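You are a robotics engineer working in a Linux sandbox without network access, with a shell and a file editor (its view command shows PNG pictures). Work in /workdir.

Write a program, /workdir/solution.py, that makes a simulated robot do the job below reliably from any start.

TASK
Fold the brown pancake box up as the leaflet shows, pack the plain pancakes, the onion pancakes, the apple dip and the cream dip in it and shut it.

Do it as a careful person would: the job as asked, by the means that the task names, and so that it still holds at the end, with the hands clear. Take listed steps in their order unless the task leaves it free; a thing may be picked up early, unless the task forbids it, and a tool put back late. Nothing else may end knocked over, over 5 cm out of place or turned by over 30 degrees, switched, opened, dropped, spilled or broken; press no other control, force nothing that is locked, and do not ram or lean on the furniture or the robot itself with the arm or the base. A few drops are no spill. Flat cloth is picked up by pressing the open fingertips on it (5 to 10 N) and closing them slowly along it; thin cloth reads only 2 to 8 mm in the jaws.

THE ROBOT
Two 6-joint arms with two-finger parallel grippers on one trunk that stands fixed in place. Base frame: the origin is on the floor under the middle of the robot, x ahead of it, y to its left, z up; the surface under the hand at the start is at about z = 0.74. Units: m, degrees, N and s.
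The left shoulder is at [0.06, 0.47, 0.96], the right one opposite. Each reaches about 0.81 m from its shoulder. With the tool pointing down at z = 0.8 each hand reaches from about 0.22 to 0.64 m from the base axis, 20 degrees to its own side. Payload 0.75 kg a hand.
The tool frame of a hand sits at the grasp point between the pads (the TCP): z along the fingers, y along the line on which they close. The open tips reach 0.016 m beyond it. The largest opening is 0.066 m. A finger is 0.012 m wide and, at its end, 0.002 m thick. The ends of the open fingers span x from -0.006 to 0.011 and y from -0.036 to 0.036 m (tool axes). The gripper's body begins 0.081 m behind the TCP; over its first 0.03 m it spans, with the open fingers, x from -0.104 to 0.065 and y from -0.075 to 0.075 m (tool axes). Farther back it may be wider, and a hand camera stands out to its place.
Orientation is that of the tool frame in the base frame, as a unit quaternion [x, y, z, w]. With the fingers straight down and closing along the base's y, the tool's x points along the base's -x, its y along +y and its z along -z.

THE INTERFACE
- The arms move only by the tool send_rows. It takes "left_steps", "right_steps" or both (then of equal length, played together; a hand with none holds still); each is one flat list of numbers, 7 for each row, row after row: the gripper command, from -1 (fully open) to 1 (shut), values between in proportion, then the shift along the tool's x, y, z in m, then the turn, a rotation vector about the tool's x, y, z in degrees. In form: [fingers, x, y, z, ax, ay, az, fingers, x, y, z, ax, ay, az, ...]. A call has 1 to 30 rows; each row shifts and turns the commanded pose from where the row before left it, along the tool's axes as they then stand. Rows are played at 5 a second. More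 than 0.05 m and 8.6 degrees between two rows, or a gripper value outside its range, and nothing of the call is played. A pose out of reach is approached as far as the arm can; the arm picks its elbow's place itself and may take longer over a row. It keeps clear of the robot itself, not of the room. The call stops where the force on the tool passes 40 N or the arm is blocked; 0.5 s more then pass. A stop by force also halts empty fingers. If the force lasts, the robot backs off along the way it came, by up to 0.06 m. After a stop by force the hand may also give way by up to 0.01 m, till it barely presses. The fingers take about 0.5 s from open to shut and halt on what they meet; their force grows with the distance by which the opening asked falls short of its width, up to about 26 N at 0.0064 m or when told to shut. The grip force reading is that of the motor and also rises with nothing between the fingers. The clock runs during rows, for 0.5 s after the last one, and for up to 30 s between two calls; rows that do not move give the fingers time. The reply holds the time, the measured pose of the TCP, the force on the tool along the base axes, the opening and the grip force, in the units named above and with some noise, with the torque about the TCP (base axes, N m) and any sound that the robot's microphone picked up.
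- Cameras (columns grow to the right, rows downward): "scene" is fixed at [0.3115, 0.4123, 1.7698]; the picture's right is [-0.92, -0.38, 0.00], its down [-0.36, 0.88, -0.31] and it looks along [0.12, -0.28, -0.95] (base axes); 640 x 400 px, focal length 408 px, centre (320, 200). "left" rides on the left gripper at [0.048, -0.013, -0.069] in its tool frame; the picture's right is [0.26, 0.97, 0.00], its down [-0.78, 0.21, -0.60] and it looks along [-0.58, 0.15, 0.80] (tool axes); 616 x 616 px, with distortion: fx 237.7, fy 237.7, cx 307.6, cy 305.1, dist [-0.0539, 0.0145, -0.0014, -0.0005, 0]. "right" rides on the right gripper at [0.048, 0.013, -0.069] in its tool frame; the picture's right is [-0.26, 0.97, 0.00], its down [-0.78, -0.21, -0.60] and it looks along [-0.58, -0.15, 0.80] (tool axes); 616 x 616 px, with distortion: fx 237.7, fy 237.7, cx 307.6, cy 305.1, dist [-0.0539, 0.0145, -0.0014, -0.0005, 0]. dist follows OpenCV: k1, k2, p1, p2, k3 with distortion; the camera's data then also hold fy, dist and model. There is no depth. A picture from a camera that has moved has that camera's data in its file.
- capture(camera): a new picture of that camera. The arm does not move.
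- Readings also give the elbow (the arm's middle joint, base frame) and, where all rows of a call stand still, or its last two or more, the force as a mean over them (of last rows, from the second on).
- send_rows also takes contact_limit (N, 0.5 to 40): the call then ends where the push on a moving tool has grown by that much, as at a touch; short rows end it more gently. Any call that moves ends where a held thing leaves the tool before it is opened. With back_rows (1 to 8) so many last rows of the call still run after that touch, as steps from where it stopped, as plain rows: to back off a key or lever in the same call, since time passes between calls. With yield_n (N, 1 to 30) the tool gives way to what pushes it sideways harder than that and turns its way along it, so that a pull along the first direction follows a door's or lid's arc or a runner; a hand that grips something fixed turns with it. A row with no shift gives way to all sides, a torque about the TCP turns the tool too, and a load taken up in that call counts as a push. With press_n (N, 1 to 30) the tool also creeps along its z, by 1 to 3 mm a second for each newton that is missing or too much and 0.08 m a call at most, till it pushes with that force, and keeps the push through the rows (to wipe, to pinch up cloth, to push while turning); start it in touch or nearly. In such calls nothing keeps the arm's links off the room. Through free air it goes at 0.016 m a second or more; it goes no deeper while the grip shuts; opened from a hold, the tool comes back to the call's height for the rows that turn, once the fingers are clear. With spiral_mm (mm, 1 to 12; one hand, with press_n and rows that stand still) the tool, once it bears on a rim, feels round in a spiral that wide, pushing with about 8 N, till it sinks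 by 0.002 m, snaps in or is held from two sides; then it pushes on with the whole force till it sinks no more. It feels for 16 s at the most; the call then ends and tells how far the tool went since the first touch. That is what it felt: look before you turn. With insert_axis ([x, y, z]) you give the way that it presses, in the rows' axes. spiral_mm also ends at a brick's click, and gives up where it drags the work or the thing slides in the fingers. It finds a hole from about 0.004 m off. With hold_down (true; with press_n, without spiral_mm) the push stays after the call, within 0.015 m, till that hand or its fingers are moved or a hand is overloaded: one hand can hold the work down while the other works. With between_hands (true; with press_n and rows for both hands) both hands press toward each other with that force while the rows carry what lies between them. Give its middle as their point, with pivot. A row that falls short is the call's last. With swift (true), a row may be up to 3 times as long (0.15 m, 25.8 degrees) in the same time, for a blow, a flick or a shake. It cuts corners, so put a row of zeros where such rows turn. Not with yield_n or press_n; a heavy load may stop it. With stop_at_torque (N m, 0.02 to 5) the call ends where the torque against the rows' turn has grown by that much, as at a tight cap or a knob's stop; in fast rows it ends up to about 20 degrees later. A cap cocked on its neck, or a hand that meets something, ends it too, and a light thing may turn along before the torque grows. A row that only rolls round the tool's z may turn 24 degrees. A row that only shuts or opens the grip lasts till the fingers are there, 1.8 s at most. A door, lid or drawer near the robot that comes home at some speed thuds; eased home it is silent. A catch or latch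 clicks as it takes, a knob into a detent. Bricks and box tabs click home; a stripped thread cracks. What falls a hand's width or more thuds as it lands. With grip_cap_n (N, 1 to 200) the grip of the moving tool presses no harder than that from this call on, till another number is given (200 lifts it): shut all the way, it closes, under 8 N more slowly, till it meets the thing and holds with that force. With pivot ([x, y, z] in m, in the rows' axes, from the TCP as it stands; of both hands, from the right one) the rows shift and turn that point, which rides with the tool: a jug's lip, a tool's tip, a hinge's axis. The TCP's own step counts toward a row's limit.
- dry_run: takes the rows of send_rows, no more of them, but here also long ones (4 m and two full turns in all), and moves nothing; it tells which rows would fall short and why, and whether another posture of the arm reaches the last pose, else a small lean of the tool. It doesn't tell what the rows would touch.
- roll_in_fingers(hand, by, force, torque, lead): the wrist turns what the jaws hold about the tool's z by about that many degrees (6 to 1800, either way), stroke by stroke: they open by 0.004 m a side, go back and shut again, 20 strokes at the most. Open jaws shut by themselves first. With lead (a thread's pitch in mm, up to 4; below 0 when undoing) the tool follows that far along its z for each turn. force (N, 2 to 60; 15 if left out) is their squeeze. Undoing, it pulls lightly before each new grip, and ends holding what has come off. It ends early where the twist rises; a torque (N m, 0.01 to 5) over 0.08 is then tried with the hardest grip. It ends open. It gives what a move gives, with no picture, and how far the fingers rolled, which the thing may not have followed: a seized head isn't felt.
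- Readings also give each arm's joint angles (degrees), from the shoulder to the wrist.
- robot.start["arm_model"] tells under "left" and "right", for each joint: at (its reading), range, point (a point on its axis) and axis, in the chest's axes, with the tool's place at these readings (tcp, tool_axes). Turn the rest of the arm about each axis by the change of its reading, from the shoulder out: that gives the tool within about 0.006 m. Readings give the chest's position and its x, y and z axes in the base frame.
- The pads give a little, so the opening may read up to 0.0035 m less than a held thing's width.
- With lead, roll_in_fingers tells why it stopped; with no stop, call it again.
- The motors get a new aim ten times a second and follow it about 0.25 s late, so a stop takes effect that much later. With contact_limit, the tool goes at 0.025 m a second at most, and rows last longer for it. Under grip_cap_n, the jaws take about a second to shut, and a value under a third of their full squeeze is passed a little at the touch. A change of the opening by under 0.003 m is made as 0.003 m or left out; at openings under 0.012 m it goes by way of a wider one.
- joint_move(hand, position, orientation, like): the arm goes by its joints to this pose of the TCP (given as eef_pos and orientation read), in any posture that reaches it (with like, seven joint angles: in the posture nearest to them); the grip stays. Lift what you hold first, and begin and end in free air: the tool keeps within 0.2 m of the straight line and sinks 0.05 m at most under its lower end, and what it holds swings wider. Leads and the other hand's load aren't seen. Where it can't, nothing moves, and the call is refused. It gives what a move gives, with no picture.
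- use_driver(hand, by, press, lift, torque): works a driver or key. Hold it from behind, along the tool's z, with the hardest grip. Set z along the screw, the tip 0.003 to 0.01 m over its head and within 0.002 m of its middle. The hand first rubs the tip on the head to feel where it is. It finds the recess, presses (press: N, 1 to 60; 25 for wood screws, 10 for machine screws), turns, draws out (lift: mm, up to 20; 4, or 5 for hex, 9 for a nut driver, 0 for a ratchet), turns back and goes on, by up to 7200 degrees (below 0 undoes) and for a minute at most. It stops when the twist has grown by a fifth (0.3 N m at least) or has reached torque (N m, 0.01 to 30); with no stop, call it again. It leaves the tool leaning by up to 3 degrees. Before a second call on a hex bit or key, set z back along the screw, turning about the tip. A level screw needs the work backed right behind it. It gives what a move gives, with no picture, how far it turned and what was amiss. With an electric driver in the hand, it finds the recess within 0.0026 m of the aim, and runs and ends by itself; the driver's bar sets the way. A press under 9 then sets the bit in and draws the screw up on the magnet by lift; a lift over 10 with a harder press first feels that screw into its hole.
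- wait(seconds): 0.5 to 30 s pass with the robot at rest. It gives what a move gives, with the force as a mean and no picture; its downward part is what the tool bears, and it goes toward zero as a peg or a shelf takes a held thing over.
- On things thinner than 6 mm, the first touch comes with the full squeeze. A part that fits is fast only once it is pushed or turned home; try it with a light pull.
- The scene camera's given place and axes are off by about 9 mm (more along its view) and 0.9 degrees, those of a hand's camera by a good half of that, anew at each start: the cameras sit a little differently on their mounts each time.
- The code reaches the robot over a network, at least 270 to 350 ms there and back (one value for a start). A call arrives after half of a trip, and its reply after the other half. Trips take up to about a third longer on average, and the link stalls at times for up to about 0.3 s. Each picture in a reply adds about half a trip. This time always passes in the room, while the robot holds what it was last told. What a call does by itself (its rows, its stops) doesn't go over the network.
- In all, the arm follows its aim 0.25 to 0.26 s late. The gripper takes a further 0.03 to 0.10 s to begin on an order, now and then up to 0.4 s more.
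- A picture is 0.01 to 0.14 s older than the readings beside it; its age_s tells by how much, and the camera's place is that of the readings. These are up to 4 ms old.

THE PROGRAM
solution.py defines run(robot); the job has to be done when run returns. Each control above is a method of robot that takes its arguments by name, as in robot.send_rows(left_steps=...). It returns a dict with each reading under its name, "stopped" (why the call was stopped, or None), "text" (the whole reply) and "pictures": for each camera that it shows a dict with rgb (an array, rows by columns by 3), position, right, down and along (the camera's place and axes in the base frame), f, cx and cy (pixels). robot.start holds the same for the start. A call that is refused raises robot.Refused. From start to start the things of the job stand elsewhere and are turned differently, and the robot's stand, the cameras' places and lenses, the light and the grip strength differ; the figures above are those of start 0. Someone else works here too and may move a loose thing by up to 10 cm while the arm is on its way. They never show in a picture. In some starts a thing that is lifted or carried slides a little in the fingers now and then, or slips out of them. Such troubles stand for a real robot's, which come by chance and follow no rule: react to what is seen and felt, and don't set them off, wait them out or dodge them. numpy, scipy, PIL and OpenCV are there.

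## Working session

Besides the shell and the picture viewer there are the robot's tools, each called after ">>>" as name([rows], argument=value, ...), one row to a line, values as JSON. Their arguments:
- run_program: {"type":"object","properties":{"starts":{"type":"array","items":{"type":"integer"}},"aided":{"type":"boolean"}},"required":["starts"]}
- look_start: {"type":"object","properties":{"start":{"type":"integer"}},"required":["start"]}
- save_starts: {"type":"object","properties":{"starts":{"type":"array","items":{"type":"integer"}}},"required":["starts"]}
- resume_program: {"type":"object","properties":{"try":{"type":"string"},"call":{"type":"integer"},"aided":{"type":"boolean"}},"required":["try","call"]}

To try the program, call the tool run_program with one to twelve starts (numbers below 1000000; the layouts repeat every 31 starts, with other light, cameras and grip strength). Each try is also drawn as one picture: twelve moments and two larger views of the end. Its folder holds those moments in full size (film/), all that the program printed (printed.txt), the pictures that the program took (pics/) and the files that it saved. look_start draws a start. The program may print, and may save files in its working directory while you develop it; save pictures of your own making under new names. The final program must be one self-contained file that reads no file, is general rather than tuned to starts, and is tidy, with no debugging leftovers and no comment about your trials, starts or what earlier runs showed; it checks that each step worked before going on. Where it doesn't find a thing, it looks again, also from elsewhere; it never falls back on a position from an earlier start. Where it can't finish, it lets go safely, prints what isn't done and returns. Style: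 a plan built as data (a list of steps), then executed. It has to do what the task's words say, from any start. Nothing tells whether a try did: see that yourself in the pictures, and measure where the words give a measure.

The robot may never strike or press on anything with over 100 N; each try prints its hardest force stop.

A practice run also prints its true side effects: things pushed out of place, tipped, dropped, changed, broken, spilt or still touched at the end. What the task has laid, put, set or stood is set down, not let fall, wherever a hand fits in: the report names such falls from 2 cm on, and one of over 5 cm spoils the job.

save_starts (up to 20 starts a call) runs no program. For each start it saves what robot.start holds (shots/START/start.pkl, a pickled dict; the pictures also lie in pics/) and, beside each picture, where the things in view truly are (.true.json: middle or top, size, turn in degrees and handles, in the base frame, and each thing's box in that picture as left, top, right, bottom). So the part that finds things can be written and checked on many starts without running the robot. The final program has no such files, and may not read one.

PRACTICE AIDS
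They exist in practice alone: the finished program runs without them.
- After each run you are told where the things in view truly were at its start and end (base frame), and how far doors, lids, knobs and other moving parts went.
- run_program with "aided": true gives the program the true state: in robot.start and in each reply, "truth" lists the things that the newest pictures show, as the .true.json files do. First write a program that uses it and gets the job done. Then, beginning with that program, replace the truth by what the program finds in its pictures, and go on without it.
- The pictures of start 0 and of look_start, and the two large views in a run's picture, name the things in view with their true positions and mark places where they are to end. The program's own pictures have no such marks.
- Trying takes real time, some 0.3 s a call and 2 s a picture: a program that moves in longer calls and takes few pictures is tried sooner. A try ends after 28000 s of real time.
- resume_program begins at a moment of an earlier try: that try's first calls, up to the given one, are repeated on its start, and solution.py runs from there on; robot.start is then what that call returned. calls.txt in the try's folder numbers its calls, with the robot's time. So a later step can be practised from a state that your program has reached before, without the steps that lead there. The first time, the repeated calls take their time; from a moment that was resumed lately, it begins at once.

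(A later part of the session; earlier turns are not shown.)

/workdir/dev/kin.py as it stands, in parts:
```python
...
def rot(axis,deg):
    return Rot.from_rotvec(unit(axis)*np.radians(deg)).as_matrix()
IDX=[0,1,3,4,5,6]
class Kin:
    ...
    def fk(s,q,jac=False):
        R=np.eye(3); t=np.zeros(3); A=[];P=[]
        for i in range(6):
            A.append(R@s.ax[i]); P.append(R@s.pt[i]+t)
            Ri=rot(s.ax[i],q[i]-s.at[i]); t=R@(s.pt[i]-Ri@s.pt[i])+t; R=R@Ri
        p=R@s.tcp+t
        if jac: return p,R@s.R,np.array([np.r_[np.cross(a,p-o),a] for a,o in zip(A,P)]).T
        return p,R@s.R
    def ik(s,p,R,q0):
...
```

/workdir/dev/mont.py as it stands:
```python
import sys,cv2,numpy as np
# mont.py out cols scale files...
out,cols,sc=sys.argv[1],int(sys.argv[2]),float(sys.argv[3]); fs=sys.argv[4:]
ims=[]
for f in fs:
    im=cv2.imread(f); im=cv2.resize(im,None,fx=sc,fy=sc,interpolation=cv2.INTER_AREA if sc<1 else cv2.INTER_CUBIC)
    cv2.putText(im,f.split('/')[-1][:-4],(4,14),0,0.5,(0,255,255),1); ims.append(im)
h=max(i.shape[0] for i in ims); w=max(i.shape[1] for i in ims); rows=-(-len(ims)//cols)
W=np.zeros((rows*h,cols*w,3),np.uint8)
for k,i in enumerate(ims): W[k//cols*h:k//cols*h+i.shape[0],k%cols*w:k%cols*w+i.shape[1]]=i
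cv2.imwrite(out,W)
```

```bash
cd /workdir; ls runs/003_start13; cat > dev/an1.py <<'E'
import sys,pickle; sys.path.insert(0,'dev')
from kin import *
np.set_printoptions(precision=2,suppress=True,linewidth=200)
L=pickle.load(open('runs/003_start13/log.pkl','rb'))
st=L[0][2]
for h in ['left','right']:
    K=Kin(st['arm_model'][h])
    p=np.array(st[h+'_eef_pos']);R=Rot.from_quat(st[h+'_orientation']).as_matrix()
    qc=np.array(st[h+'_joint angles'])[IDX]; qm=qc.copy(); k=0; D=[]
    for n,kw,r in L[1:]:
        if n!='send_rows' or h+'_steps' not in kw: continue
        for row in np.reshape(kw[h+'_steps'],(-1,7)):
            p=p+R@row[1:4]; R=R@Rot.from_rotvec(row[4:],degrees=True).as_matrix()
        q=np.array(r[h+'_joint angles'])[IDX]
        pm=np.array(r[h+'_eef_pos']); Rm=Rot.from_quat(r[h+'_orientation']).as_matrix()
        q1,e=K.ik(p,R,q); pf,Rf,J=K.fk(q,True)
        tau=J.T@np.r_[r[h+'_force'],r[h+'_moment']]
        D.append((q1-qc,q1-q,tau))
        if k<24: print(h,'q',q,'dqc',q1-qc,'err',q1-q,'tau',tau,'fkerr',(pf-pm)*1e3,round(e,4))
        k+=1; qc=q1
    D=np.array(D)
    for j in range(6):
        A=np.c_[D[:,1,j],np.ones(len(D))]; x=np.linalg.lstsq(A,D[:,2,j],rcond=None)[0]
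        big=np.abs(D[:,0,j])>3
        print(j,'tau/err',x,'res',np.std(A@x-D[:,2,j]).round(2),'up',np.mean(D[big&(D[:,0,j]>0),1,j]).round(2),np.std(D[big&(D[:,0,j]>0),1,j]).round(2),'dn',np.mean(D[big&(D[:,0,j]<0),1,j]).round(2),np.std(D[big&(D[:,0,j]<0),1,j]).round(2))
E
python3 dev/an1.py
```

```text
calls.txt
film
film.png
log.pkl
pics
printed.txt
solution.py
left q [ 22.3  -3.9 125.   32.8  63.9 -77.7] dqc [ -38.28  -21.17   58.26   32.13  -32.53 -137.63] err [ 0.22  0.53 -0.24 -0.67  0.17  0.57] tau [-0.02 -0.97 -0.9   0.19  0.07 -0.  ] fkerr [-0.36  0.12  0.2 ] 0.0
left q [ 20.   -1.8 124.5  32.9  64.1 -80.2] dqc [-2.07  1.8  -0.87 -0.13  0.14 -2.21] err [ 0.45  0.23 -0.61 -0.89  0.11  0.86] tau [ 0.78  0.33  2.59 -0.39  1.18  0.  ] fkerr [-0.07  0.07  0.06] 0.0
left q [ 23.8  -4.  126.1  33.1  63.3 -76.9] dqc [ 3.74 -3.12  2.31  0.44 -1.01  3.48] err [ 0.39 -0.69  0.1  -0.66 -0.1   1.04] tau [-0.82  0.43 -2.44  0.18 -1.54 -0.04] fkerr [0.28 0.03 0.17] 0.0
left q [ 24.1  -4.6 129.1  33.8  61.2 -77.8] dqc [ 0.11 -0.43  2.82  0.7  -2.06 -1.38] err [ 0.2  -0.52 -0.08 -0.66 -0.06  0.56] tau [-0.97  0.03 -2.96  0.27 -1.65 -0.07] fkerr [ 0.13 -0.09  0.01] 0.0
left q [ 49.4  22.3 104.5  -9.6  51.4  46.7] dqc [ 25.1   27.86 -24.48 -42.98  -9.81 123.87] err [-0.    0.44  0.04 -0.23 -0.07 -0.07] tau [-0.62  0.11  2.71  0.05  1.55  0.06] fkerr [ 0.43 -0.   -0.05] 0.0
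left q [ 49.1  23.8 101.3  -9.6  53.   46.1] dqc [-0.66  1.37 -3.03  0.23  1.54 -1.02] err [-0.36  0.31  0.21 -0.   -0.13 -0.49] tau [-0.23  0.48  2.97  0.01  1.6  -0.04] fkerr [0.49 0.1  0.04] 0.0
left q [ 48.8  23.8 103.3  -9.6  51.1  46.1] dqc [-0.17 -0.07  2.21 -0.28 -2.13  0.29] err [-0.23  0.24  0.42 -0.28 -0.36 -0.2 ] tau [-0.22 -1.23 -1.65 -0.22 -0.44 -0.  ] fkerr [ 0.11 -0.08  0.18] 0.0
left q [ 50.6  23.3 104.4  -9.6  51.6  47.6] dqc [ 1.95 -1.79  1.23  0.04  0.81  1.84] err [-0.08 -1.05  0.55 -0.25 -0.05  0.14] tau [ 0.49  0.53 -3.17  0.02 -2.44  0.  ] fkerr [0.14 0.04 0.02] 0.0
left q [ 24.7  21.2 105.9  41.   44.9 -72.6] dqc [ -25.79   -0.46    0.14   49.81   -6.63 -119.69] err [ 0.03  0.59 -0.81 -1.03  0.02  0.65] tau [ 0.76 -0.06  2.1  -0.4   1.12 -0.07] fkerr [-0.15 -0.07  0.02] 0.0
left q [ 24.8  21.2 106.1  41.   45.  -72.2] dqc [ 0.45 -1.35  0.78 -0.38  0.21  0.91] err [ 0.37 -0.76 -0.23 -1.41  0.13  1.16] tau [-1.23  0.66 -2.72  0.35 -2.12  0.04] fkerr [-0.08  0.18 -0.29] 0.0
left q [ 25.   22.3 101.3  38.7  47.5 -69.3] dqc [ 0.12  2.36 -5.31 -1.77  2.24  2.66] err [ 0.29  0.49 -0.74 -0.88 -0.13  0.92] tau [ 1.13  0.38  2.94 -0.32  1.57  0.01] fkerr [-0.2  -0.34 -0.13] 0.0
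left q [ 23.3  22.5 102.8  39.8  47.  -72.5] dqc [-1.97 -0.14  2.56  1.48 -0.88 -3.8 ] err [ 0.02  0.15  0.32 -0.5  -0.5   0.32] tau [-0.08 -1.92 -1.47  0.3   0.02 -0.03] fkerr [-0.38 -0.1  -0.27] 0.0
left q [ 16.    7.5 120.3  39.8  73.2  -0.2] dqc [ -7.53 -15.73  16.86  -0.08  26.92  72.89] err [-0.21 -0.57 -0.32 -0.58  0.22  0.91] tau [-0.88  0.5  -2.76  0.43 -2.26 -0.06] fkerr [-0.15 -0.   -0.17] 0.0
left q [ 16.    5.5 121.8  39.9  73.3   0.3] dqc [ 0.47 -2.1   1.64  0.11  0.12  0.61] err [ 0.26 -0.68 -0.18 -0.57  0.24  1.02] tau [-1.39  0.4  -2.75  0.15 -2.19 -0.04] fkerr [ 0.02 -0.06  0.19] 0.0
left q [ 15.9   5.4 122.3  39.9  73.4   0.2] dqc [-0.51 -0.02  0.46 -0.13 -0.08 -0.62] err [-0.15 -0.6  -0.22 -0.7   0.06  0.5 ] tau [-0.86  0.87 -2.13  0.28 -2.   -0.01] fkerr [-0.29 -0.14 -0.17] 0.0
left q [ 16.8   7.9 119.5  40.3  72.7   0.4] dqc [ 1.31  4.02 -3.51  0.64 -1.05  0.51] err [ 0.26  0.92 -0.94 -0.46 -0.29  0.81] tau [ 0.88 -0.04  2.51 -0.75  1.85 -0.04] fkerr [0.28 0.18 0.04] 0.0
left q [ 36.1  28.9  80.   19.2  74.1 -45.8] dqc [ 19.    20.28 -38.5  -21.01   1.4  -47.35] err [-0.04  0.2   0.06 -0.37 -0.3  -0.35] tau [ 0.8   1.17  3.81 -0.2   2.26  0.04] fkerr [ 0.25 -0.08  0.02] 0.0
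left q [ 34.2  29.5  78.2  19.   75.8 -47.2] dqc [-1.89  0.5  -1.86 -0.26  1.87 -1.3 ] err [-0.03  0.1  -0.   -0.43 -0.13 -0.25] tau [ 0.61  0.75  3.5  -0.19  2.23  0.11] fkerr [-0.31  0.02  0.25] 0.0
left q [ 37.4  27.5  83.1  19.1  73.2 -45.2] dqc [ 3.12 -3.55  5.88  0.43 -3.15  2.12] err [-0.11 -1.45  0.97 -0.1  -0.68 -0.13] tau [-0.65  0.22 -4.04  0.21 -3.01 -0.04] fkerr [0.34 0.12 0.2 ] 0.0
left q [ 36.3  29.6  76.1  18.9  77.  -44.9] dqc [-1.32  3.99 -8.53 -0.48  4.7   0.28] err [-0.33  0.44 -0.56 -0.38  0.22 -0.14] tau [ 0.61  0.95  3.5  -0.22  2.16  0.  ] fkerr [ 0.33 -0.26 -0.17] 0.0
left q [ 53.2  33.2  85.5 -44.6  76.7  49. ] dqc [ 17.15   3.93   9.29 -63.73  -0.23  94.2 ] err [-0.08  0.77 -0.67 -0.61  0.29  0.16] tau [-1.36 -0.29  2.17  0.45  1.75  0.  ] fkerr [ 0.17 -0.1   0.33] 0.0
left q [ 53.8  34.   85.5 -44.6  76.5  50.3] dqc [ 0.7   0.74  0.56  0.03 -0.48  1.39] err [ 0.02  0.71 -0.1  -0.58  0.01  0.25] tau [-0.07 -1.56 -0.61 -0.28  0.52 -0.02] fkerr [0.12 0.26 0.11] 0.0
left q [ 53.8  32.9  87.4 -44.6  76.5  50. ] dqc [-0.07 -2.89  2.33  0.07  0.35 -0.46] err [-0.05 -1.09  0.33 -0.51  0.36  0.09] tau [ 1.55  0.84 -3.15 -0.44 -2.97  0.06] fkerr [ 0.04  0.13 -0.2 ] 0.0
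left q [ 52.4  34.   81.6 -44.6  78.4  46.4] dqc [-1.17  2.89 -7.12  0.25  2.26 -3.81] err [ 0.18  0.7  -0.99 -0.26  0.72 -0.12] tau [-1.16  0.16  2.92  0.58  2.05 -0.  ] fkerr [-0.05  0.27 -0.56] 0.0
0 tau/err [-0.01 -0.11] res 0.98 up -25.16 17.57 dn -27.8 28.68
1 tau/err [0.01 0.25] res 1.08 up 4.0 12.61 dn -0.98 12.32
2 tau/err [-0.02 -0.1 ] res 2.15 up -9.68 9.58 dn -15.31 14.96
3 tau/err [ 0.   -0.06] res 0.43 up 38.6 48.43 dn 14.72 44.33
4 tau/err [0.01 0.12] res 1.72 up -8.95 26.36 dn -28.87 24.97
5 tau/err [-0.  0.] res 0.07 up -22.49 49.54 dn -34.08 46.24
right q [ 35.9  -9.9 112.8   0.   78.2  35.7] dqc [ -5.81 -19.71  31.93  -0.11 -12.28  -5.87] err [-0.51 -0.51  0.33 -0.11 -0.08 -0.57] tau [-0.14  0.13 -2.87  0.02 -1.69  0.04] fkerr [-0.08  0.09  0.04] 0.0
right q [56.2 33.8 85.9 22.6 36.7 30.3] dqc [ 20.93  44.4  -27.49  23.58 -41.79  -5.34] err [ 0.12  0.19 -0.26  0.87 -0.37 -0.51] tau [ 0.45  0.15  3.31 -0.29  2.22 -0.06] fkerr [-0.36 -0.02 -0.13] 0.0
right q [57.  33.9 85.4 22.1 36.7 31.4] dqc [ 0.74  0.1  -0.34 -0.57 -0.03  1.17] err [ 0.07  0.19 -0.1   0.8  -0.4  -0.44] tau [ 0.06  0.35  3.1  -0.18  1.97  0.08] fkerr [-0.53  0.07  0.26] 0.0
right q [54.5 33.9 85.3 23.3 37.4 28.4] dqc [-2.6  -0.37  0.2   1.41  1.06 -3.35] err [-0.03 -0.18  0.2   1.01 -0.04 -0.8 ] tau [ 0.69  0.32  3.1  -0.26  1.71 -0.06] fkerr [-0.35  0.12  0.07] 0.0
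right q [55.7 33.9 85.2 22.7 37.4 29.9] dqc [ 1.31 -0.24  0.05 -0.84 -0.29  1.85] err [ 0.08 -0.42  0.36  0.77 -0.33 -0.44] tau [ 0.02  0.78  1.86 -0.11  0.97  0.04] fkerr [0.26 0.24 0.74] 0.0
right q [ 58.4  37.3  73.5  38.9  29.2 -87.1] dqc [   2.34    4.28  -12.53   16.96   -7.84 -117.75] err [-0.28  0.45 -0.48  1.53  0.03 -1.19] tau [ 1.83 -0.13  3.11 -0.29  1.93 -0.11] fkerr [-0.42 -0.04  0.2 ] 0.0
right q [ 58.4  37.4  73.4  38.9  29.2 -87. ] dqc [ 0.37 -0.14  0.17 -0.31 -0.24  0.5 ] err [ 0.09  0.21 -0.21  1.22 -0.21 -0.78] tau [ 0.82 -0.46  2.28 -0.14  1.55  0.02] fkerr [-0.34  0.06 -0.3 ] 0.0
right q [ 57.2  40.3  73.   42.9  28.3 -91.9] dqc [-1.35  2.54  0.29  4.75 -1.25 -5.98] err [-0.07 -0.15  0.48  1.97 -0.56 -1.87] tau [ 1.36 -0.36  2.69 -0.29  2.03 -0.09] fkerr [ 0.19 -0.04 -0.47] 0.0
right q [ 59.   39.4  73.   39.3  28.3 -87.2] dqc [ 1.65 -2.51  0.46 -4.1   0.47  5.36] err [-0.21 -1.76  0.95  1.47 -0.09 -1.2 ] tau [-1.36  2.25 -2.11  0.16 -2.    0.08] fkerr [ 0.35 -0.11  0.32] 0.0
right q [ 61.4  32.3  88.8  26.7  25.7 -50.7] dqc [  2.73  -6.59  15.69 -12.69  -3.09  36.69] err [ 0.12 -1.25  0.84  1.37 -0.58 -1.01] tau [-0.73  2.27 -1.85  0.08 -1.72  0.05] fkerr [-0.67  0.08 -0.32] 0.0
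right q [ 61.2  33.2  85.7  25.9  27.1 -50.1] dqc [-0.67  2.39 -3.79 -0.62  1.52  0.32] err [-0.35  0.24  0.15  1.55 -0.46 -1.3 ] tau [ 0.31 -0.16  3.2  -0.11  1.67  0.1 ] fkerr [-0.25 -0.37 -0.65] 0.0
right q [ 59.7  33.2  87.3  28.9  26.4 -54.3] dqc [-1.3  -0.53  2.44  3.25 -1.13 -4.35] err [-0.15 -0.29  0.99  1.81 -0.89 -1.45] tau [ 0.14 -0.41 -2.07  0.09 -0.83 -0.09] fkerr [ 0.21 -0.13 -0.33] 0.0
right q [ 62.3  33.2  87.4  26.   25.7 -49.6] dqc [ 2.61  0.03 -0.41 -3.21 -0.75  5.03] err [-0.15 -0.26  0.48  1.49 -0.95 -1.12] tau [-0.05  0.03 -0.21  0.12  0.07  0.09] fkerr [-0.51 -0.22 -0.61] 0.0
right q [ 62.3  28.5  87.6 -18.3  24.4 -40.4] dqc [  0.22  -5.44  -0.23 -45.41  -0.73  10.13] err [ 0.07 -1.    0.05  0.38 -0.38 -0.18] tau [ 0.9   1.26 -3.11  0.04 -1.82  0.07] fkerr [ 0.39 -0.54 -0.63] 0.0
right q [ 64.3  28.5  86.9 -20.6  25.1 -37.2] dqc [ 1.92  0.8  -1.26 -2.47  1.01  3.6 ] err [-0.01 -0.2  -0.51  0.21 -0.08  0.22] tau [-0.12  1.25  2.56  0.23  0.99  0.06] fkerr [-0.5  -0.04 -0.58] 0.0
right q [ 63.4  28.4  86.2 -18.4  26.2 -40.2] dqc [-1.11 -0.88 -0.37  2.42  0.86 -3.18] err [-0.21 -0.98 -0.18  0.44 -0.32  0.04] tau [-0.46  3.93  2.59  0.03  0.61 -0.05] fkerr [-0.32  0.19  0.5 ] 0.0
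right q [ 62.8  29.5  82.2 -16.8  27.5 -42.2] dqc [-0.58  2.47 -4.25  1.84  1.55 -2.31] err [-0.19  0.38 -0.43  0.67 -0.07 -0.27] tau [-0.03  0.62  3.67  0.1   1.85 -0.08] fkerr [ 0.41 -0.23 -0.19] 0.0
right q [59.5 36.5 68.7 31.1 46.5 -3.7] dqc [ -3.16   6.33 -12.06  47.95  18.29  38.55] err [-0.05 -0.28  1.01  0.72 -0.78 -0.22] tau [-0.01 -2.64 -2.57  0.36 -0.8  -0.05] fkerr [-0.65 -0.18 -0.19] 0.0
right q [59.4 38.  66.9 30.9 46.7 -3. ] dqc [ 0.05  1.67 -2.83 -0.61  0.96  0.9 ] err [ 0.1  -0.11 -0.02  0.31 -0.02 -0.02] tau [ 1.86  1.05  3.99 -0.16  2.63  0.04] fkerr [0.29 0.05 0.14] 0.0
right q [59.4 36.9 72.1 32.5 44.5 -5.3] dqc [-0.16 -2.69  6.07  1.87 -2.78 -2.72] err [-0.06 -1.7   0.85  0.58 -0.6  -0.43] tau [-1.64  0.94 -3.54  0.11 -2.8  -0.05] fkerr [0.18 0.13 0.36] 0.0
right q [58.5 36.9 67.6 31.1 47.8 -3.6] dqc [-0.82  1.57 -5.46 -1.6   3.71  1.97] err [ 0.01 -0.13 -0.11  0.37 -0.19 -0.16] tau [ 1.3   0.9   3.73 -0.23  2.43  0.07] fkerr [ 0.08 -0.43 -0.52] 0.0
right q [ 64.4  19.2  98.9 -17.6  35.7  10.1] dqc [  6.1  -18.76  32.01 -49.17 -12.65  14.28] err [ 0.21 -1.19  0.6  -0.1  -0.74  0.41] tau [ 0.18  0.65 -3.49 -0.15 -2.    0.07] fkerr [-0.17  0.17  0.23] 0.0
right q [ 65.   18.8 100.3 -18.8  34.8  11.7] dqc [ 0.74 -0.4   1.14 -0.89 -0.5   1.5 ] err [ 0.36 -1.19  0.33  0.22 -0.34  0.32] tau [ 0.56  0.29 -3.58 -0.06 -2.01  0.07] fkerr [ 0.41 -0.42 -0.05] 0.0
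right q [ 63.7  16.7 104.5 -18.8  32.4  10.9] dqc [-1.63 -2.14  4.28  0.22 -2.48 -1.22] err [ 0.03 -1.23  0.41  0.44 -0.42 -0.1 ] tau [ 0.64  1.05 -2.91 -0.17 -1.72 -0.06] fkerr [-0.1  -0.35 -0.29] 0.0
0 tau/err [-0.54  0.07] res 0.71 up 0.17 0.13 dn -0.17 0.18
1 tau/err [-1.18  0.02] res 1.07 up 0.08 0.27 dn -1.19 0.29
2 tau/err [-3.77  1.54] res 1.91 up 0.79 0.34 dn -0.05 0.47
3 tau/err [ 0.   -0.02] res 0.18 up 1.53 1.28 dn 0.9 1.11
4 tau/err [0.74 0.44] res 1.63 up -0.31 0.35 dn -0.52 0.38
5 tau/err [ 0.02 -0.  ] res 0.07 up -0.51 1.11 dn -1.08 1.23
```

```bash
cd /workdir; cat > dev/cam.py <<'E'
import numpy as np, cv2
class Cam:
    def __init__(s,pic):
        s.rgb=pic['rgb']; s.p=np.array(pic['position'],float)
        U,_,V=np.linalg.svd(np.column_stack([pic['right'],pic['down'],pic['along']])); s.R=U@V
        s.f=np.array([pic['f'],pic.get('fy',pic['f'])]); s.c=np.array([pic['cx'],pic['cy']]); s.k=np.array(pic.get('dist',np.zeros(5)),float)
    def project(s,P):
        Q=(np.asarray(P)-s.p)@s.R; z=np.maximum(Q[...,2],1e-4); x=Q[...,0]/z; y=Q[...,1]/z
        r2=np.minimum(x*x+y*y,6); k1,k2,p1,p2,k3=s.k; d=1+r2*(k1+r2*(k2+r2*k3))
        return np.stack([x*d+2*p1*x*y+p2*(r2+2*x*x),y*d+p1*(r2+2*y*y)+2*p2*x*y],-1)*s.f+s.c
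    def rays(s,uv):
        K=np.array([[s.f[0],0,s.c[0]],[0,s.f[1],s.c[1]],[0,0,1]])
        n=cv2.undistortPointsIter(np.asarray(uv,float).reshape(-1,1,2),K,s.k,None,None,(3,30,1e-9)).reshape(-1,2)
        return np.c_[n,np.ones(len(n))]@s.R.T
    def onplane(s,uv,z):
        d=s.rays(uv); return s.p+d*((z-s.p[2])/d[:,2])[:,None]
E
cat > dev/an2.py <<'E'
import sys,pickle; sys.path.insert(0,'dev')
from kin import *; from cam import *
L=pickle.load(open('runs/003_start13/log.pkl','rb'))
T={t['name']:t for t in L[0][2]['truth']}
b=T['brown pancake box']; c=np.array(b['centre']); c[2]=0.743; Rb=rot([0,0,1],b['yaw'])
xs,ys=np.meshgrid(np.arange(-260,260)*1e-3,np.arange(340,-160,-1)*1e-3)
P=np.stack([xs,ys,0*xs],-1)@Rb.T+c
k=0;out=[]
for n,kw,r in L[1:]:
    if n!='capture': continue
    C=Cam(r['pictures'][kw['camera']]); uv=C.project(P).astype(np.float32)
    im=cv2.remap(C.rgb[...,::-1],uv[...,0],uv[...,1],cv2.INTER_LINEAR)
    cv2.imwrite(f'pics/r{k:02d}.png',im); k+=1
E
python3 dev/an2.py; python3 dev/mont.py pics/a.png 8 0.42 pics/r??.png
```

```text
(no output)
```

View /workdir/pics/a.png

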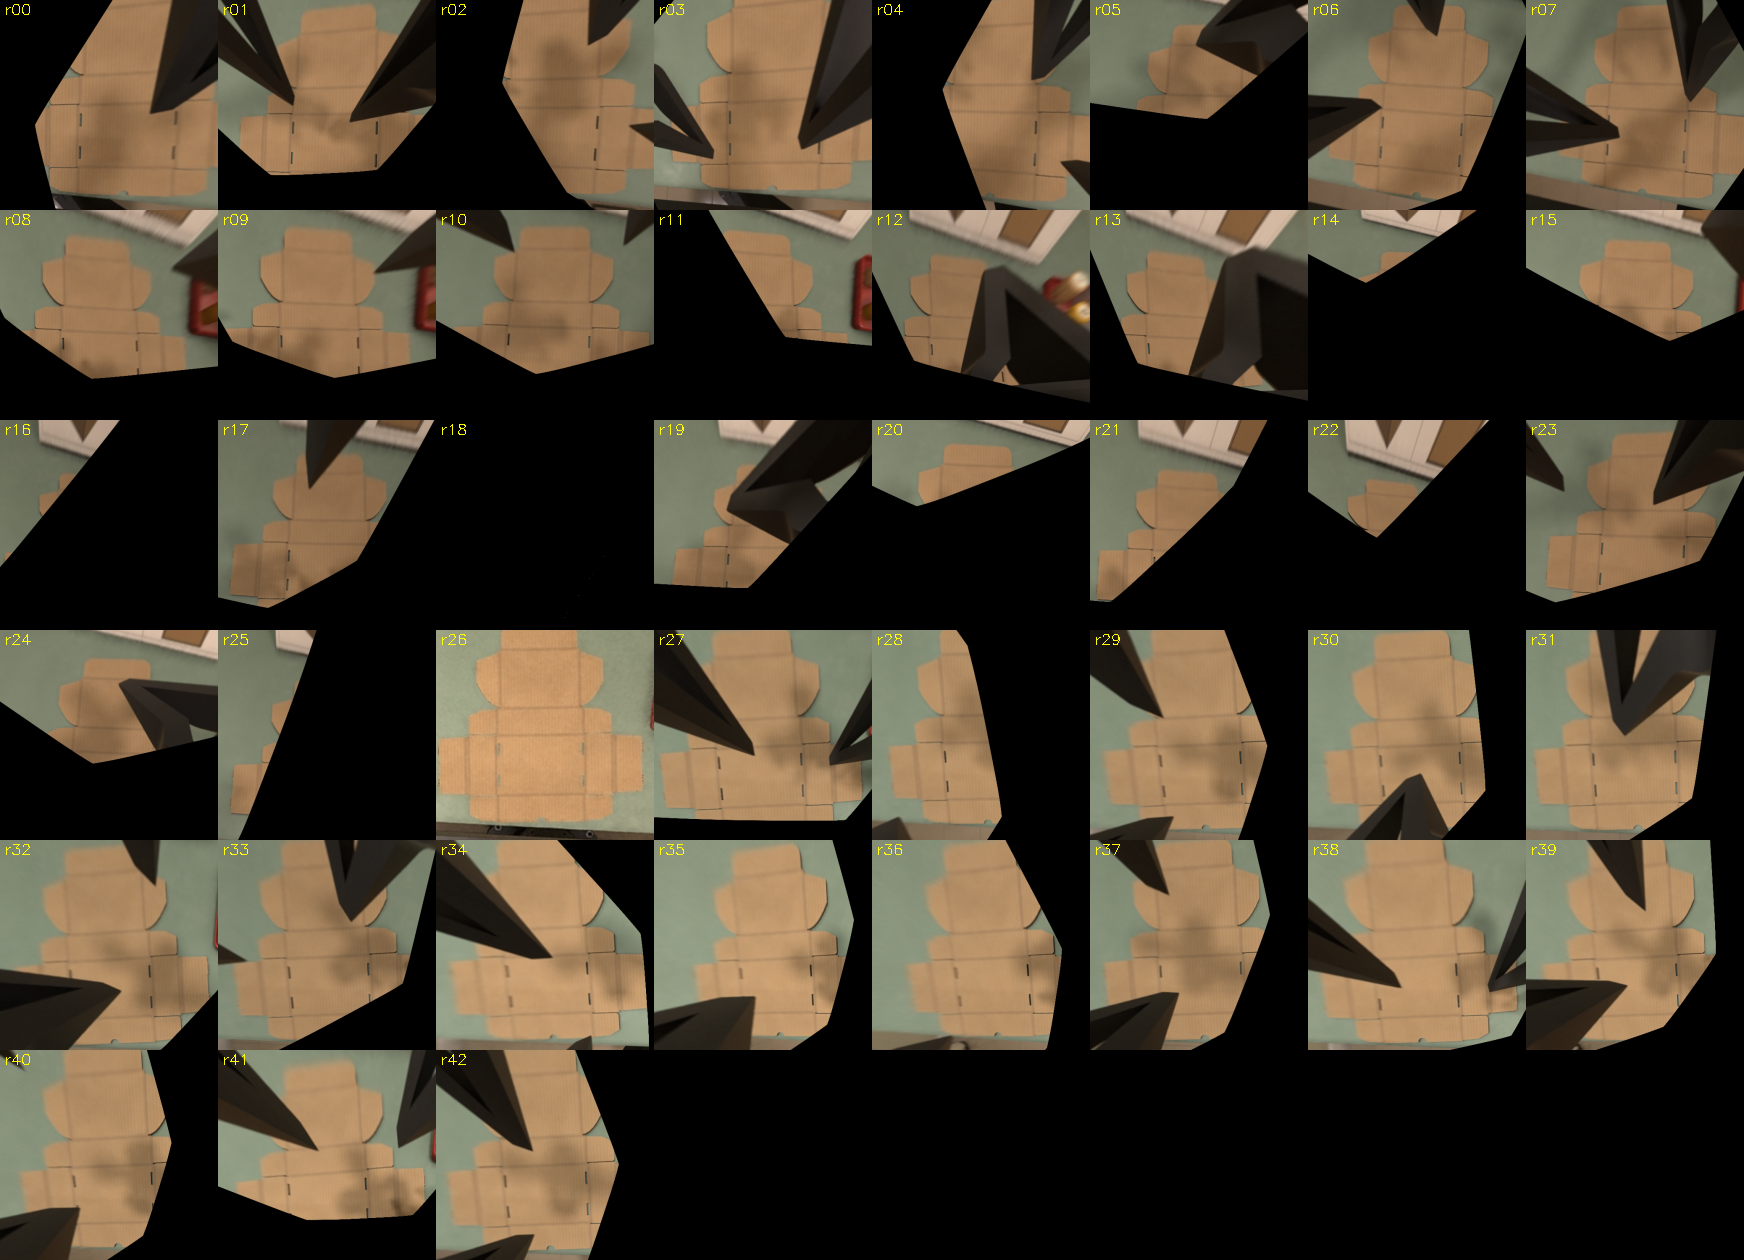

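```bash
cd /workdir; cat > dev/an3.py <<'E'
import sys,pickle; sys.path.insert(0,'dev')
from kin import *; from cam import *
L=pickle.load(open('runs/003_start13/log.pkl','rb'))
T={t['name']:t for t in L[0][2]['truth']}
b=T['brown pancake box']; c=np.array(b['centre']); c[2]=0.743; Rb=rot([0,0,1],b['yaw'])
caps=[Cam(r['pictures'][kw['camera']]) for n,kw,r in L[1:] if n=='capture']
S=2.5
xs,ys=np.meshgrid(np.arange(-260,260,1/S)*1e-3,np.arange(360,-160,-1/S)*1e-3)
P=np.stack([xs,ys,0*xs],-1)@Rb.T+c
C=caps[26]; uv=C.project(P).astype(np.float32)
im=cv2.remap(C.rgb[...,::-1],uv[...,0],uv[...,1],cv2.INTER_CUBIC)
for v in range(-250,400,50):
    cv2.putText(im,str(v),(int((v+260)*S)-12,12),0,0.4,(0,0,0),1); cv2.putText(im,str(v),(0,int((360-v)*S)+4),0,0.4,(0,0,0),1)
    for w in range(-250,400,50): cv2.drawMarker(im,(int((v+260)*S),int((360-w)*S)),(255,0,0),0,7,1)
cv2.imwrite('pics/a.png',im)
E
python3 dev/an3.py
```

```text
(no output)
```

View /workdir/pics/a.png

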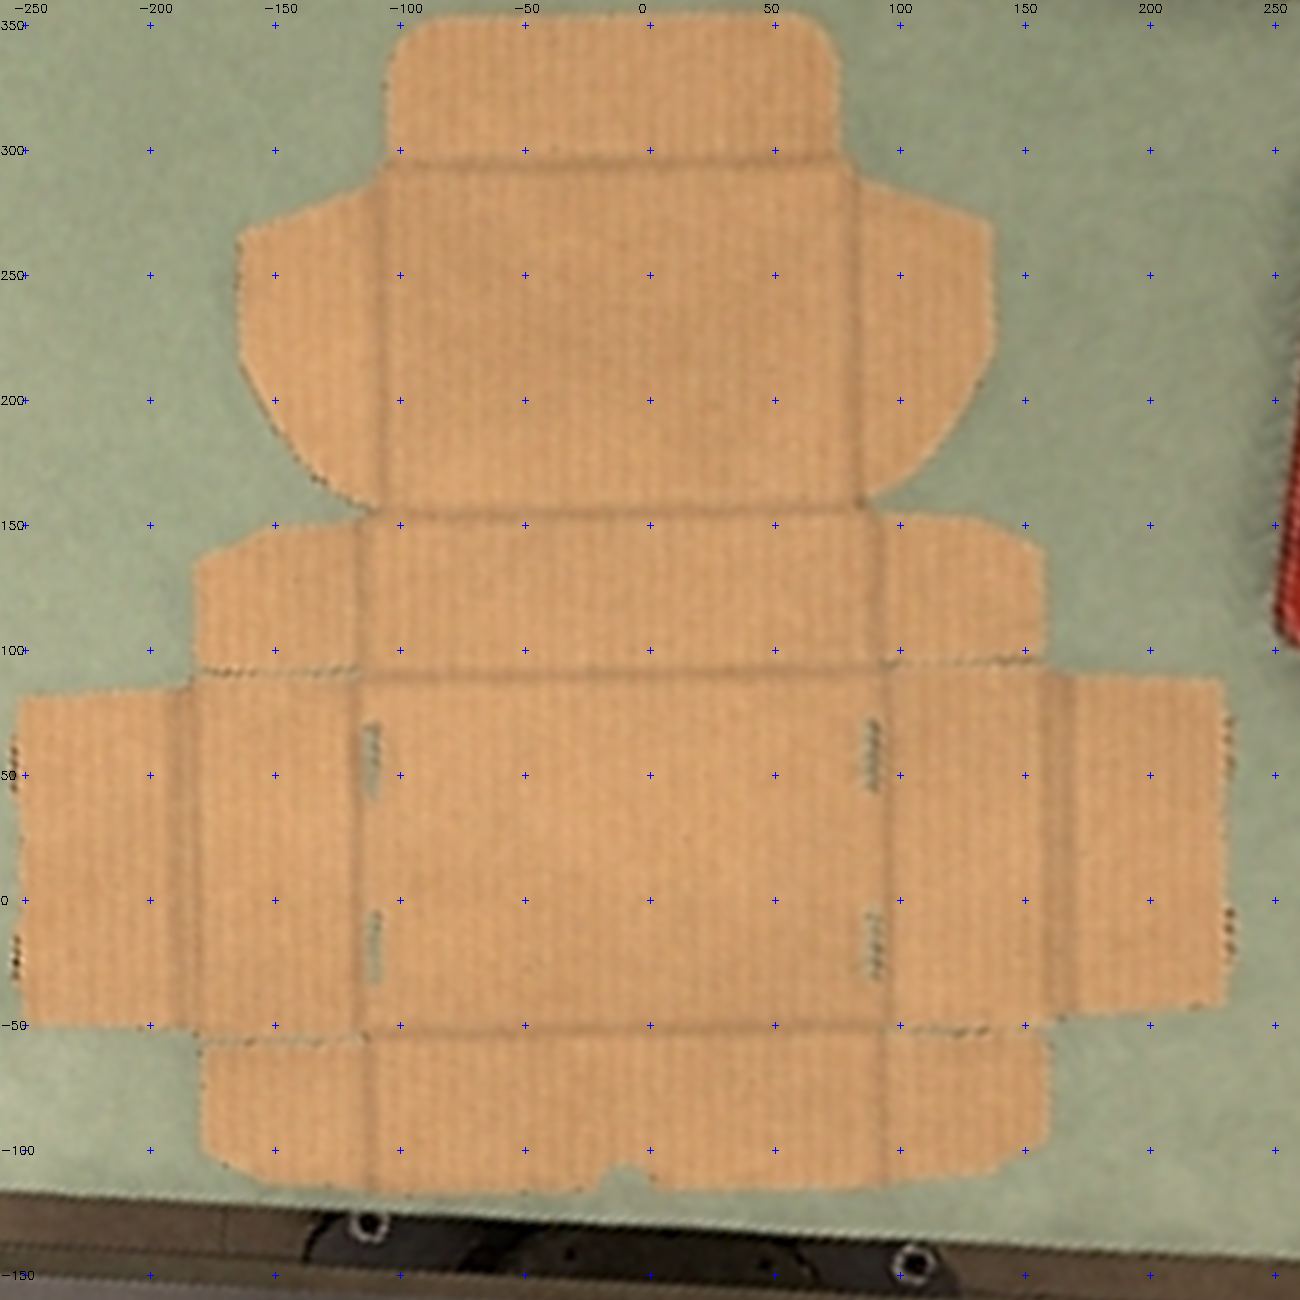

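```bash
cd /workdir; cat > dev/flat.py <<'E'
import numpy as np, cv2
from scipy.optimize import least_squares
from scipy.ndimage import map_coordinates
from scipy.spatial.transform import Rotation as Rot
HALF=np.array([(0,-121),(7,-124),(10,-131),(100,-131),(143,-126.5),(165,-115),(165,-69),(166.3,-66),(235.5,-63.5),(235.5,63.5),(166.3,66),(165,69),(165,115),(143,126.5),(100,131),(92.5,132),(115,142),(135,165),(147,191),(147,242),(92.5,261),(88,266),(88,305),(83,318),(70,323.5),(0,323.5)],float)*1e-3
def outline(half=None):
    half=HALF if half is None else half
    return np.vstack([half,(half*[-1,1])[-2:0:-1]])
def samples(poly,step=0.004):
    P=[];N=[];I=[]
    for i,(a,b) in enumerate(zip(poly,np.roll(poly,-1,0))):
        L=np.linalg.norm(b-a); n=int(L/step)
        if n<2: continue
        for t in (np.arange(n)[:]+0.5)/n:
            P.append(a+(b-a)*t); N.append([(b-a)[1]/L,-(b-a)[0]/L]); I.append((i,t))
    return np.array(P),np.array(N),np.array(I)
def chroma(rgb):
    f=cv2.GaussianBlur(rgb.astype(np.float32),(0,0),0.7); s=f.sum(2)
    return (f[...,0]-f[...,1])/(s+10),s/3,f
def find_edges(C,feat,P,N,reach,thr):
    ch,val,f=feat
    uv=C.project(P); t=C.project(P+np.cross([0,0,1],N)*1e-3)-uv; t/=np.linalg.norm(t,axis=1,keepdims=True)+1e-12
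    n=np.c_[t[:,1],-t[:,0]]; n*=np.sign(((C.project(P+N*1e-3)-uv)*n).sum(1))[:,None]
    s=np.arange(-reach-4,reach+4.01,0.5); U=uv[:,None]+n[:,None]*s[None,:,None]
    c=map_coordinates(ch,[U[...,1],U[...,0]],order=1,cval=np.nan); v=map_coordinates(val,[U[...,1],U[...,0]],order=1,cval=0)
    out=[]
    for i in range(len(P)):
        if ((P[i]-C.p)@C.R)[2]<0.02: continue
        ci=c[i]; best=None
        for j in np.where((ci[6:-7]>thr)&(ci[7:-6]<=thr))[0]+6:
            if ci[j-6]>thr+0.025 and ci[j+6]<thr-0.02 and v[i,j+6]>50 and v[i,j-6]>45:
                mid=(ci[j-5]+ci[j+6])/2
                k=[k for k in range(j-4,j+5) if ci[k]>mid>=ci[k+1]]
                if not k: continue
                k=k[0]; d=s[k]+0.5*(ci[k]-mid)/(ci[k]-ci[k+1])
                if best is None or abs(d)<abs(best): best=d
        if best is not None: out.append((i,*(uv[i]+n[i]*best),*n[i]))
    return np.array(out).reshape(-1,5)
def fit_cam(C,Rb,cb,half=None):
    P2,N2,I=samples(outline(half)); N=np.c_[N2,0*N2[:,0]]@Rb.T
    feat=chroma(C.rgb); p0,R0=C.p.copy(),C.R.copy(); x=np.zeros(6)
    def put(x): C.p=p0+x[:3]; C.R=Rot.from_rotvec(x[3:]).as_matrix()@R0
    for reach in (30,25,15,8,4,3):
        P=np.c_[P2,0*P2[:,0]]@Rb.T+cb; P[:,2]=np.where(((C.p-P)*N).sum(1)>0,0.7405,0.743)
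        E=find_edges(C,feat,P,N,reach,0.06)
        if len(E)<20: return None
        ii=E[:,0].astype(int)
        def res(x):
            put(x); return np.r_[((C.project(P[ii])-E[:,1:3])*E[:,3:]).sum(1),x[:3]/0.02,x[3:]/0.1]
        r=least_squares(res,x,loss='soft_l1' if reach>8 else 'cauchy',f_scale=max(reach/6,0.7),x_scale=[1e-3]*3+[5e-3]*3); x=r.x; put(x)
    return dict(x=x,E=E,P=P[ii],I=I[ii],res=res(x)[:-6],p0=p0,R0=R0,J=r.jac)
E
cat > dev/an4.py <<'E'
import sys,pickle; sys.path.insert(0,'dev')
from kin import *; from cam import *; from flat import *
np.set_printoptions(precision=1,suppress=True,linewidth=200)
L=pickle.load(open('runs/003_start13/log.pkl','rb'))
T={t['name']:t for t in L[0][2]['truth']}
b=T['brown pancake box']; c=np.array(b['centre']); Rb=rot([0,0,1],b['yaw'])
caps=[(kw['camera'],r) for n,kw,r in L[1:] if n=='capture']
S=2.5
xs,ys=np.meshgrid(np.arange(-260,260,1/S)*1e-3,np.arange(340,-150,-1/S)*1e-3)
P=np.stack([xs,ys,0*xs],-1)@Rb.T+c; P[...,2]=0.743
num=0;den=0
for k,(h,r) in enumerate(caps):
    C=Cam(r['pictures'][h]); f=fit_cam(C,Rb,c)
    if f is None: continue
    print(k,h,len(f['E']),f['x'][:3]*1e3,np.degrees(f['x'][3:]),np.median(np.abs(f['res'])).round(2))
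    if h=='scene' or len(f['E'])<100: continue
    uv=C.project(P).astype(np.float32); im=cv2.remap(C.rgb[...,::-1],uv[...,0],uv[...,1],cv2.INTER_CUBIC).astype(float)
    d=P-C.p; dist=np.linalg.norm(d,axis=2); w=(-d[...,2]/dist**2)**6*cv2.erode((im.mean(2)>65).astype(np.uint8),np.ones((25,25)))
    num=num+im*w[...,None]; den=den+w
im=(num/(den[...,None]+1e-9)).clip(0,255).astype(np.uint8)
for v in range(-250,400,50):
    cv2.putText(im,str(v),(int((v+260)*S)-12,12),0,0.4,(0,0,0),1); cv2.putText(im,str(v),(0,int((340-v)*S)+4),0,0.4,(0,0,0),1)
    for w in range(-250,400,50): cv2.drawMarker(im,(int((v+260)*S),int((340-w)*S)),(255,0,0),0,7,1)
for p in outline()*1e3: cv2.circle(im,(int((p[0]+260)*S),int((340-p[1])*S)),2,(0,0,255),-1)
cv2.imwrite('pics/a.png',im)
E
python3 dev/an4.py
```

```text
0 left 213 [-2.8  5.9 -3.9] [3.8 3.  0.3] 0.29
1 left 153 [-0.1  1.5 -3.4] [ 3.5 -0.3  2.1] 0.22
2 left 183 [-7.5 -0.4 -5. ] [2.6 3.1 0.1] 0.23
3 left 309 [-4.1 -0.6 -0.7] [ 3.7  3.9 -0.7] 0.37
4 left 157 [-4.1  5.4 -2.6] [4.6 1.  1.6] 0.24
5 left 95 [-0.3  7.4 -7.8] [ 2.  -4.9  1.4] 0.25
6 left 254 [ 1.9 -6.1 -8.3] [ 4.4 -0.1  3.7] 0.3
7 left 280 [-8.  -0.4 -6. ] [ 5.8 -0.2  2.6] 0.33
8 left 245 [ 7.2 -7.1 -0.3] [-1.9 -1.5  0.1] 0.2
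9 left 249 [ 5.4 -8.7 -1.3] [-1.5 -1.   0.1] 0.22
10 left 245 [ 4.8 -0.1 -3.3] [ 1.2 -1.5  2.5] 0.22
11 left 146 [ 7.  -8.4 -0.7] [-2.3 -2.2  0.3] 0.21
12 left 71 [ 114.7   34.1 -121.6] [ -3.8 -18.2 -10.6] 0.17
13 left 73 [ 18.5  41.6 -53.4] [-11.4  -6.1  -4.3] 0.63
15 left 171 [ 5.6 -2.1  1.1] [-0.6 -3.3  1.7] 0.24
17 left 215 [ 9.3  1.6 -2.9] [ 0.5 -2.9  1.4] 0.31
19 left 134 [ 4.6  8.2 -1.4] [ 1.2 -5.2  0.8] 0.24
20 left 98 [ 8.3 -1.4  1.5] [-1.6 -2.9 -0.1] 0.17
21 left 190 [13.1 -2.7  1.7] [-1.8 -3.7 -0.2] 0.25
22 left 48 [  1.7   1.  -85.4] [  1.5 -16.2  11.1] 0.14
23 left 224 [ 1.   3.  -3.6] [ 3.3 -1.3  2.6] 0.36
24 left 125 [-1.8  6.7  3.4] [ 0.6 -4.8  1.8] 0.2
26 scene 420 [ -5.   -1.7 -30.2] [-0.9  0.5 -0.9] 0.24
27 right 203 [ 9.  -2.2 -0.9] [ 0.3  1.9 -2.3] 0.25
28 right 147 [3.4 4.4 0.6] [ 0.9  3.  -0.9] 0.27
29 right 143 [6.1 5.2 0.8] [ 0.7  2.6 -1.7] 0.09
30 right 192 [ 5.8 -0.1 -1.3] [ 1.2  2.3 -1.8] 0.18
31 right 189 [10.4 -6.2 -2.6] [ 1.2  2.3 -1.2] 0.3
32 right 242 [ 7.9 -0.  -1.6] [ 1.2  1.4 -2.5] 0.31
33 right 185 [7.5 2.1 1.2] [ 0.9  2.3 -1.9] 0.2
34 right 142 [ 3.6  1.7 -0.7] [ 0.7  2.6 -2. ] 0.24
35 right 169 [6.5 4.  1.5] [ 2.5  2.4 -1. ] 0.18
36 right 171 [6.3 5.3 2.5] [ 1.9  2.8 -1. ] 0.17
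37 right 192 [ 7.  -0.9 -1.4] [ 1.2  1.9 -1.9] 0.37
38 right 229 [ 8.6 -0.  -1.7] [ 1.   2.2 -2. ] 0.3
39 right 134 [6.5 2.5 0.9] [ 0.8  2.1 -2.3] 0.25
40 right 157 [6.4 6.3 1.3] [ 1.1  2.7 -1.3] 0.13
41 right 144 [10.7 -1.8  1.7] [ 1.1  0.8 -3. ] 0.1
42 right 153 [ 6.8  0.7 -0.4] [ 0.8  2.3 -1.9] 0.23
```

View /workdir/pics/a.png

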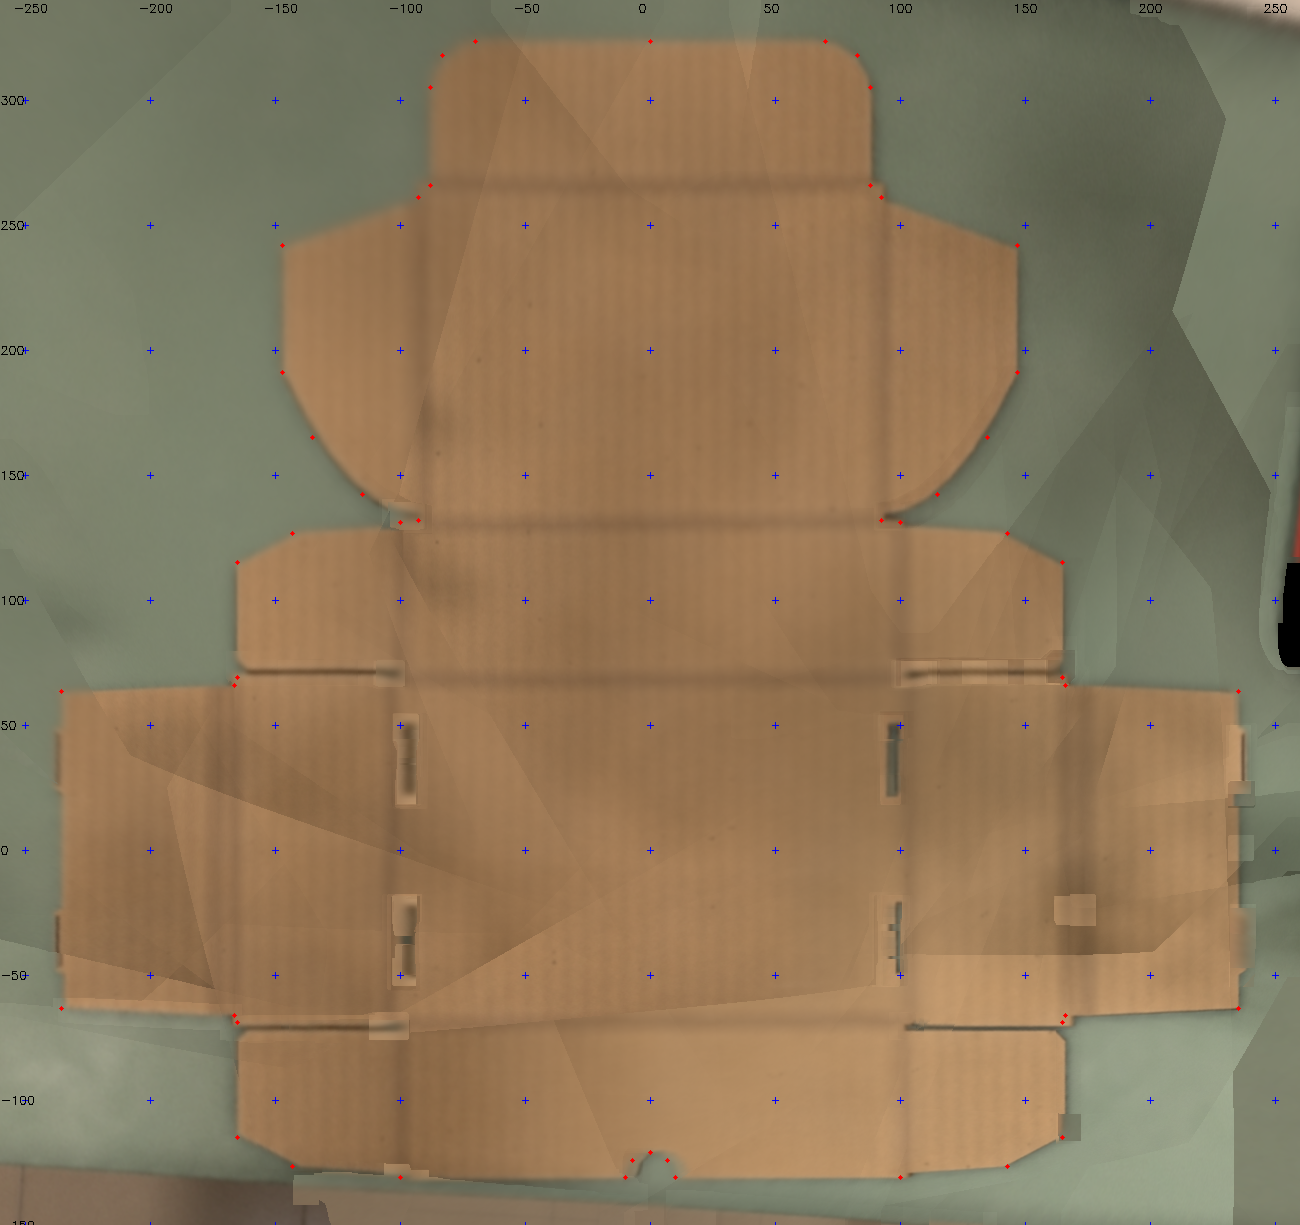

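```bash
cd /workdir; cat > dev/an5.py <<'E'
import sys,pickle; sys.path.insert(0,'dev')
from kin import *; from cam import *; from flat import *
np.set_printoptions(precision=2,suppress=True,linewidth=200)
L=pickle.load(open('runs/003_start13/log.pkl','rb'))
st=L[0][2]
T={t['name']:t for t in st['truth']}
b=T['brown pancake box']; c=np.array(b['centre']); Rb=rot([0,0,1],b['yaw'])
caps=[(kw['camera'],r) for n,kw,r in L[1:] if n=='capture']
obs=[]
for k,(h,r) in enumerate(caps):
    if h=='scene' or k in (12,13,22): continue
    C=Cam(r['pictures'][h]); f=fit_cam(C,Rb,c)
    if f is None: continue
    obs.append((h,{k:v for k,v in r.items() if k!='pictures'},C,f))
Ks={h:Kin(st['arm_model'][h]) for h in ('left','right')}
def grav(K,q):
    p,R,J=K.fk(q,True); g=np.array([0,0,-9.81])
    # point masses: hand, forearm, upper arm
    def at(i,pt):
        Rr=np.eye(3); t=np.zeros(3)
        for j in range(i+1):
            Ri=rot(K.ax[j],q[j]-K.at[j]); t=Rr@(K.pt[j]-Ri@K.pt[j])+t; Rr=Rr@Ri
        return Rr@pt+t
    tau=np.zeros(6)
    for last,pt,m in [(5,p+R@[-0.01,0,-0.11],0.9),(3,at(3,K.pt[3]),0.7),(1,at(1,(K.pt[1]+K.pt[2]*2)/3),0.8)]:
        F=m*g; tau[:last+1]+=(J.T@np.r_[F,np.cross(pt-p,F)])[:last+1]
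    return tau
for h in Ks:
    K=Ks[h]; O=[o for o in obs if o[0]==h]
    print(h)
    for o in O:
        r,C,f=o[1:]; q=np.array(r[h+'_joint angles'])[IDX]
        pm=np.array(r[h+'_eef_pos']); Rm=Rot.from_quat(r[h+'_orientation']).as_matrix()
        q,_=K.ik(pm,Rm,q); f['q']=q; f['tau']=grav(K,q); f['mp']=Rm.T@(f['p0']-pm); f['mR']=Rm.T@f['R0']; f['pt'],f['Rt']=C.p.copy(),C.R.copy()
    mp=np.mean([o[3]['mp'] for o in O],0); mR=Rot.from_matrix([o[3]['mR'] for o in O]).mean().as_matrix(); print(mp,mR.T.round(3).tolist())
    def pose(x,f):
        q=f['q']+x[:6]+x[12:18]*f['tau']+x[18:24]*np.tanh(f['tau']/[1,0.1,0.1,0.03,0.03,0.01])
        p,R=K.fk(q); dR=rot([0,0,1],x[26]); p=dR@(p-c)+c+np.r_[x[24:26],0]*1e-3; R=dR@R
        return p+R@(mp+x[6:9]*1e-3),R@Rot.from_rotvec(x[9:12],degrees=True).as_matrix()@mR
    for name,pri in [('off',[2]*6+[4]*3+[.5]*3+[1e-4]*12+[.5,.5,.4]),('off+flex',[2]*6+[4]*3+[.5]*3+[1e-4,.5,.5,3,3,5]+[1e-4]*6+[.5,.5,.4]),('off+play',[2]*6+[4]*3+[.5]*3+[1e-4]*6+[1e-4]+[1]*5+[.5,.5,.4]),('all',[2]*6+[4]*3+[.5]*3+[1e-4,.5,.5,3,3,5]+[1e-4]+[1]*5+[.5,.5,.4])]:
        def res(x):
            out=[x/pri]
            for o in O:
                C,f=o[2:]; C.p,C.R=pose(x,f); E=f['E']; out.append(((C.project(f['P'])-E[:,1:3])*E[:,3:]).sum(1)*0.3)
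            return np.concatenate(out)
        s=least_squares(res,np.zeros(27),loss='soft_l1',x_scale=pri); x=s.x
        e=np.array([np.r_[(pose(x,o[3])[0]-o[3]['pt'])*1e3,Rot.from_matrix(pose(x,o[3])[1]@o[3]['Rt'].T).as_rotvec(degrees=True)] for o in O])
        print(name,round(s.cost),'off',x[:6],'mount',x[6:12],'\n   flex',x[12:18],'play',x[18:24],'box',x[24:],'\n   rms',np.sqrt((e**2).mean(0)))
    for o,ee in zip(O,e): print(o[3]['q'].round(0),o[3]['tau'],ee)
E
python3 dev/an5.py
```

```text
leftTraceback (most recent call last):
  File "/workdir/dev/an5.py", line 32, in <module>
    r,C,f=o[1:]; q=np.array(r[h+'_joint angles'])[IDX]
                            ~^^^^^^^^^^^^^^^^^^^
KeyError: 'left_joint angles'
```

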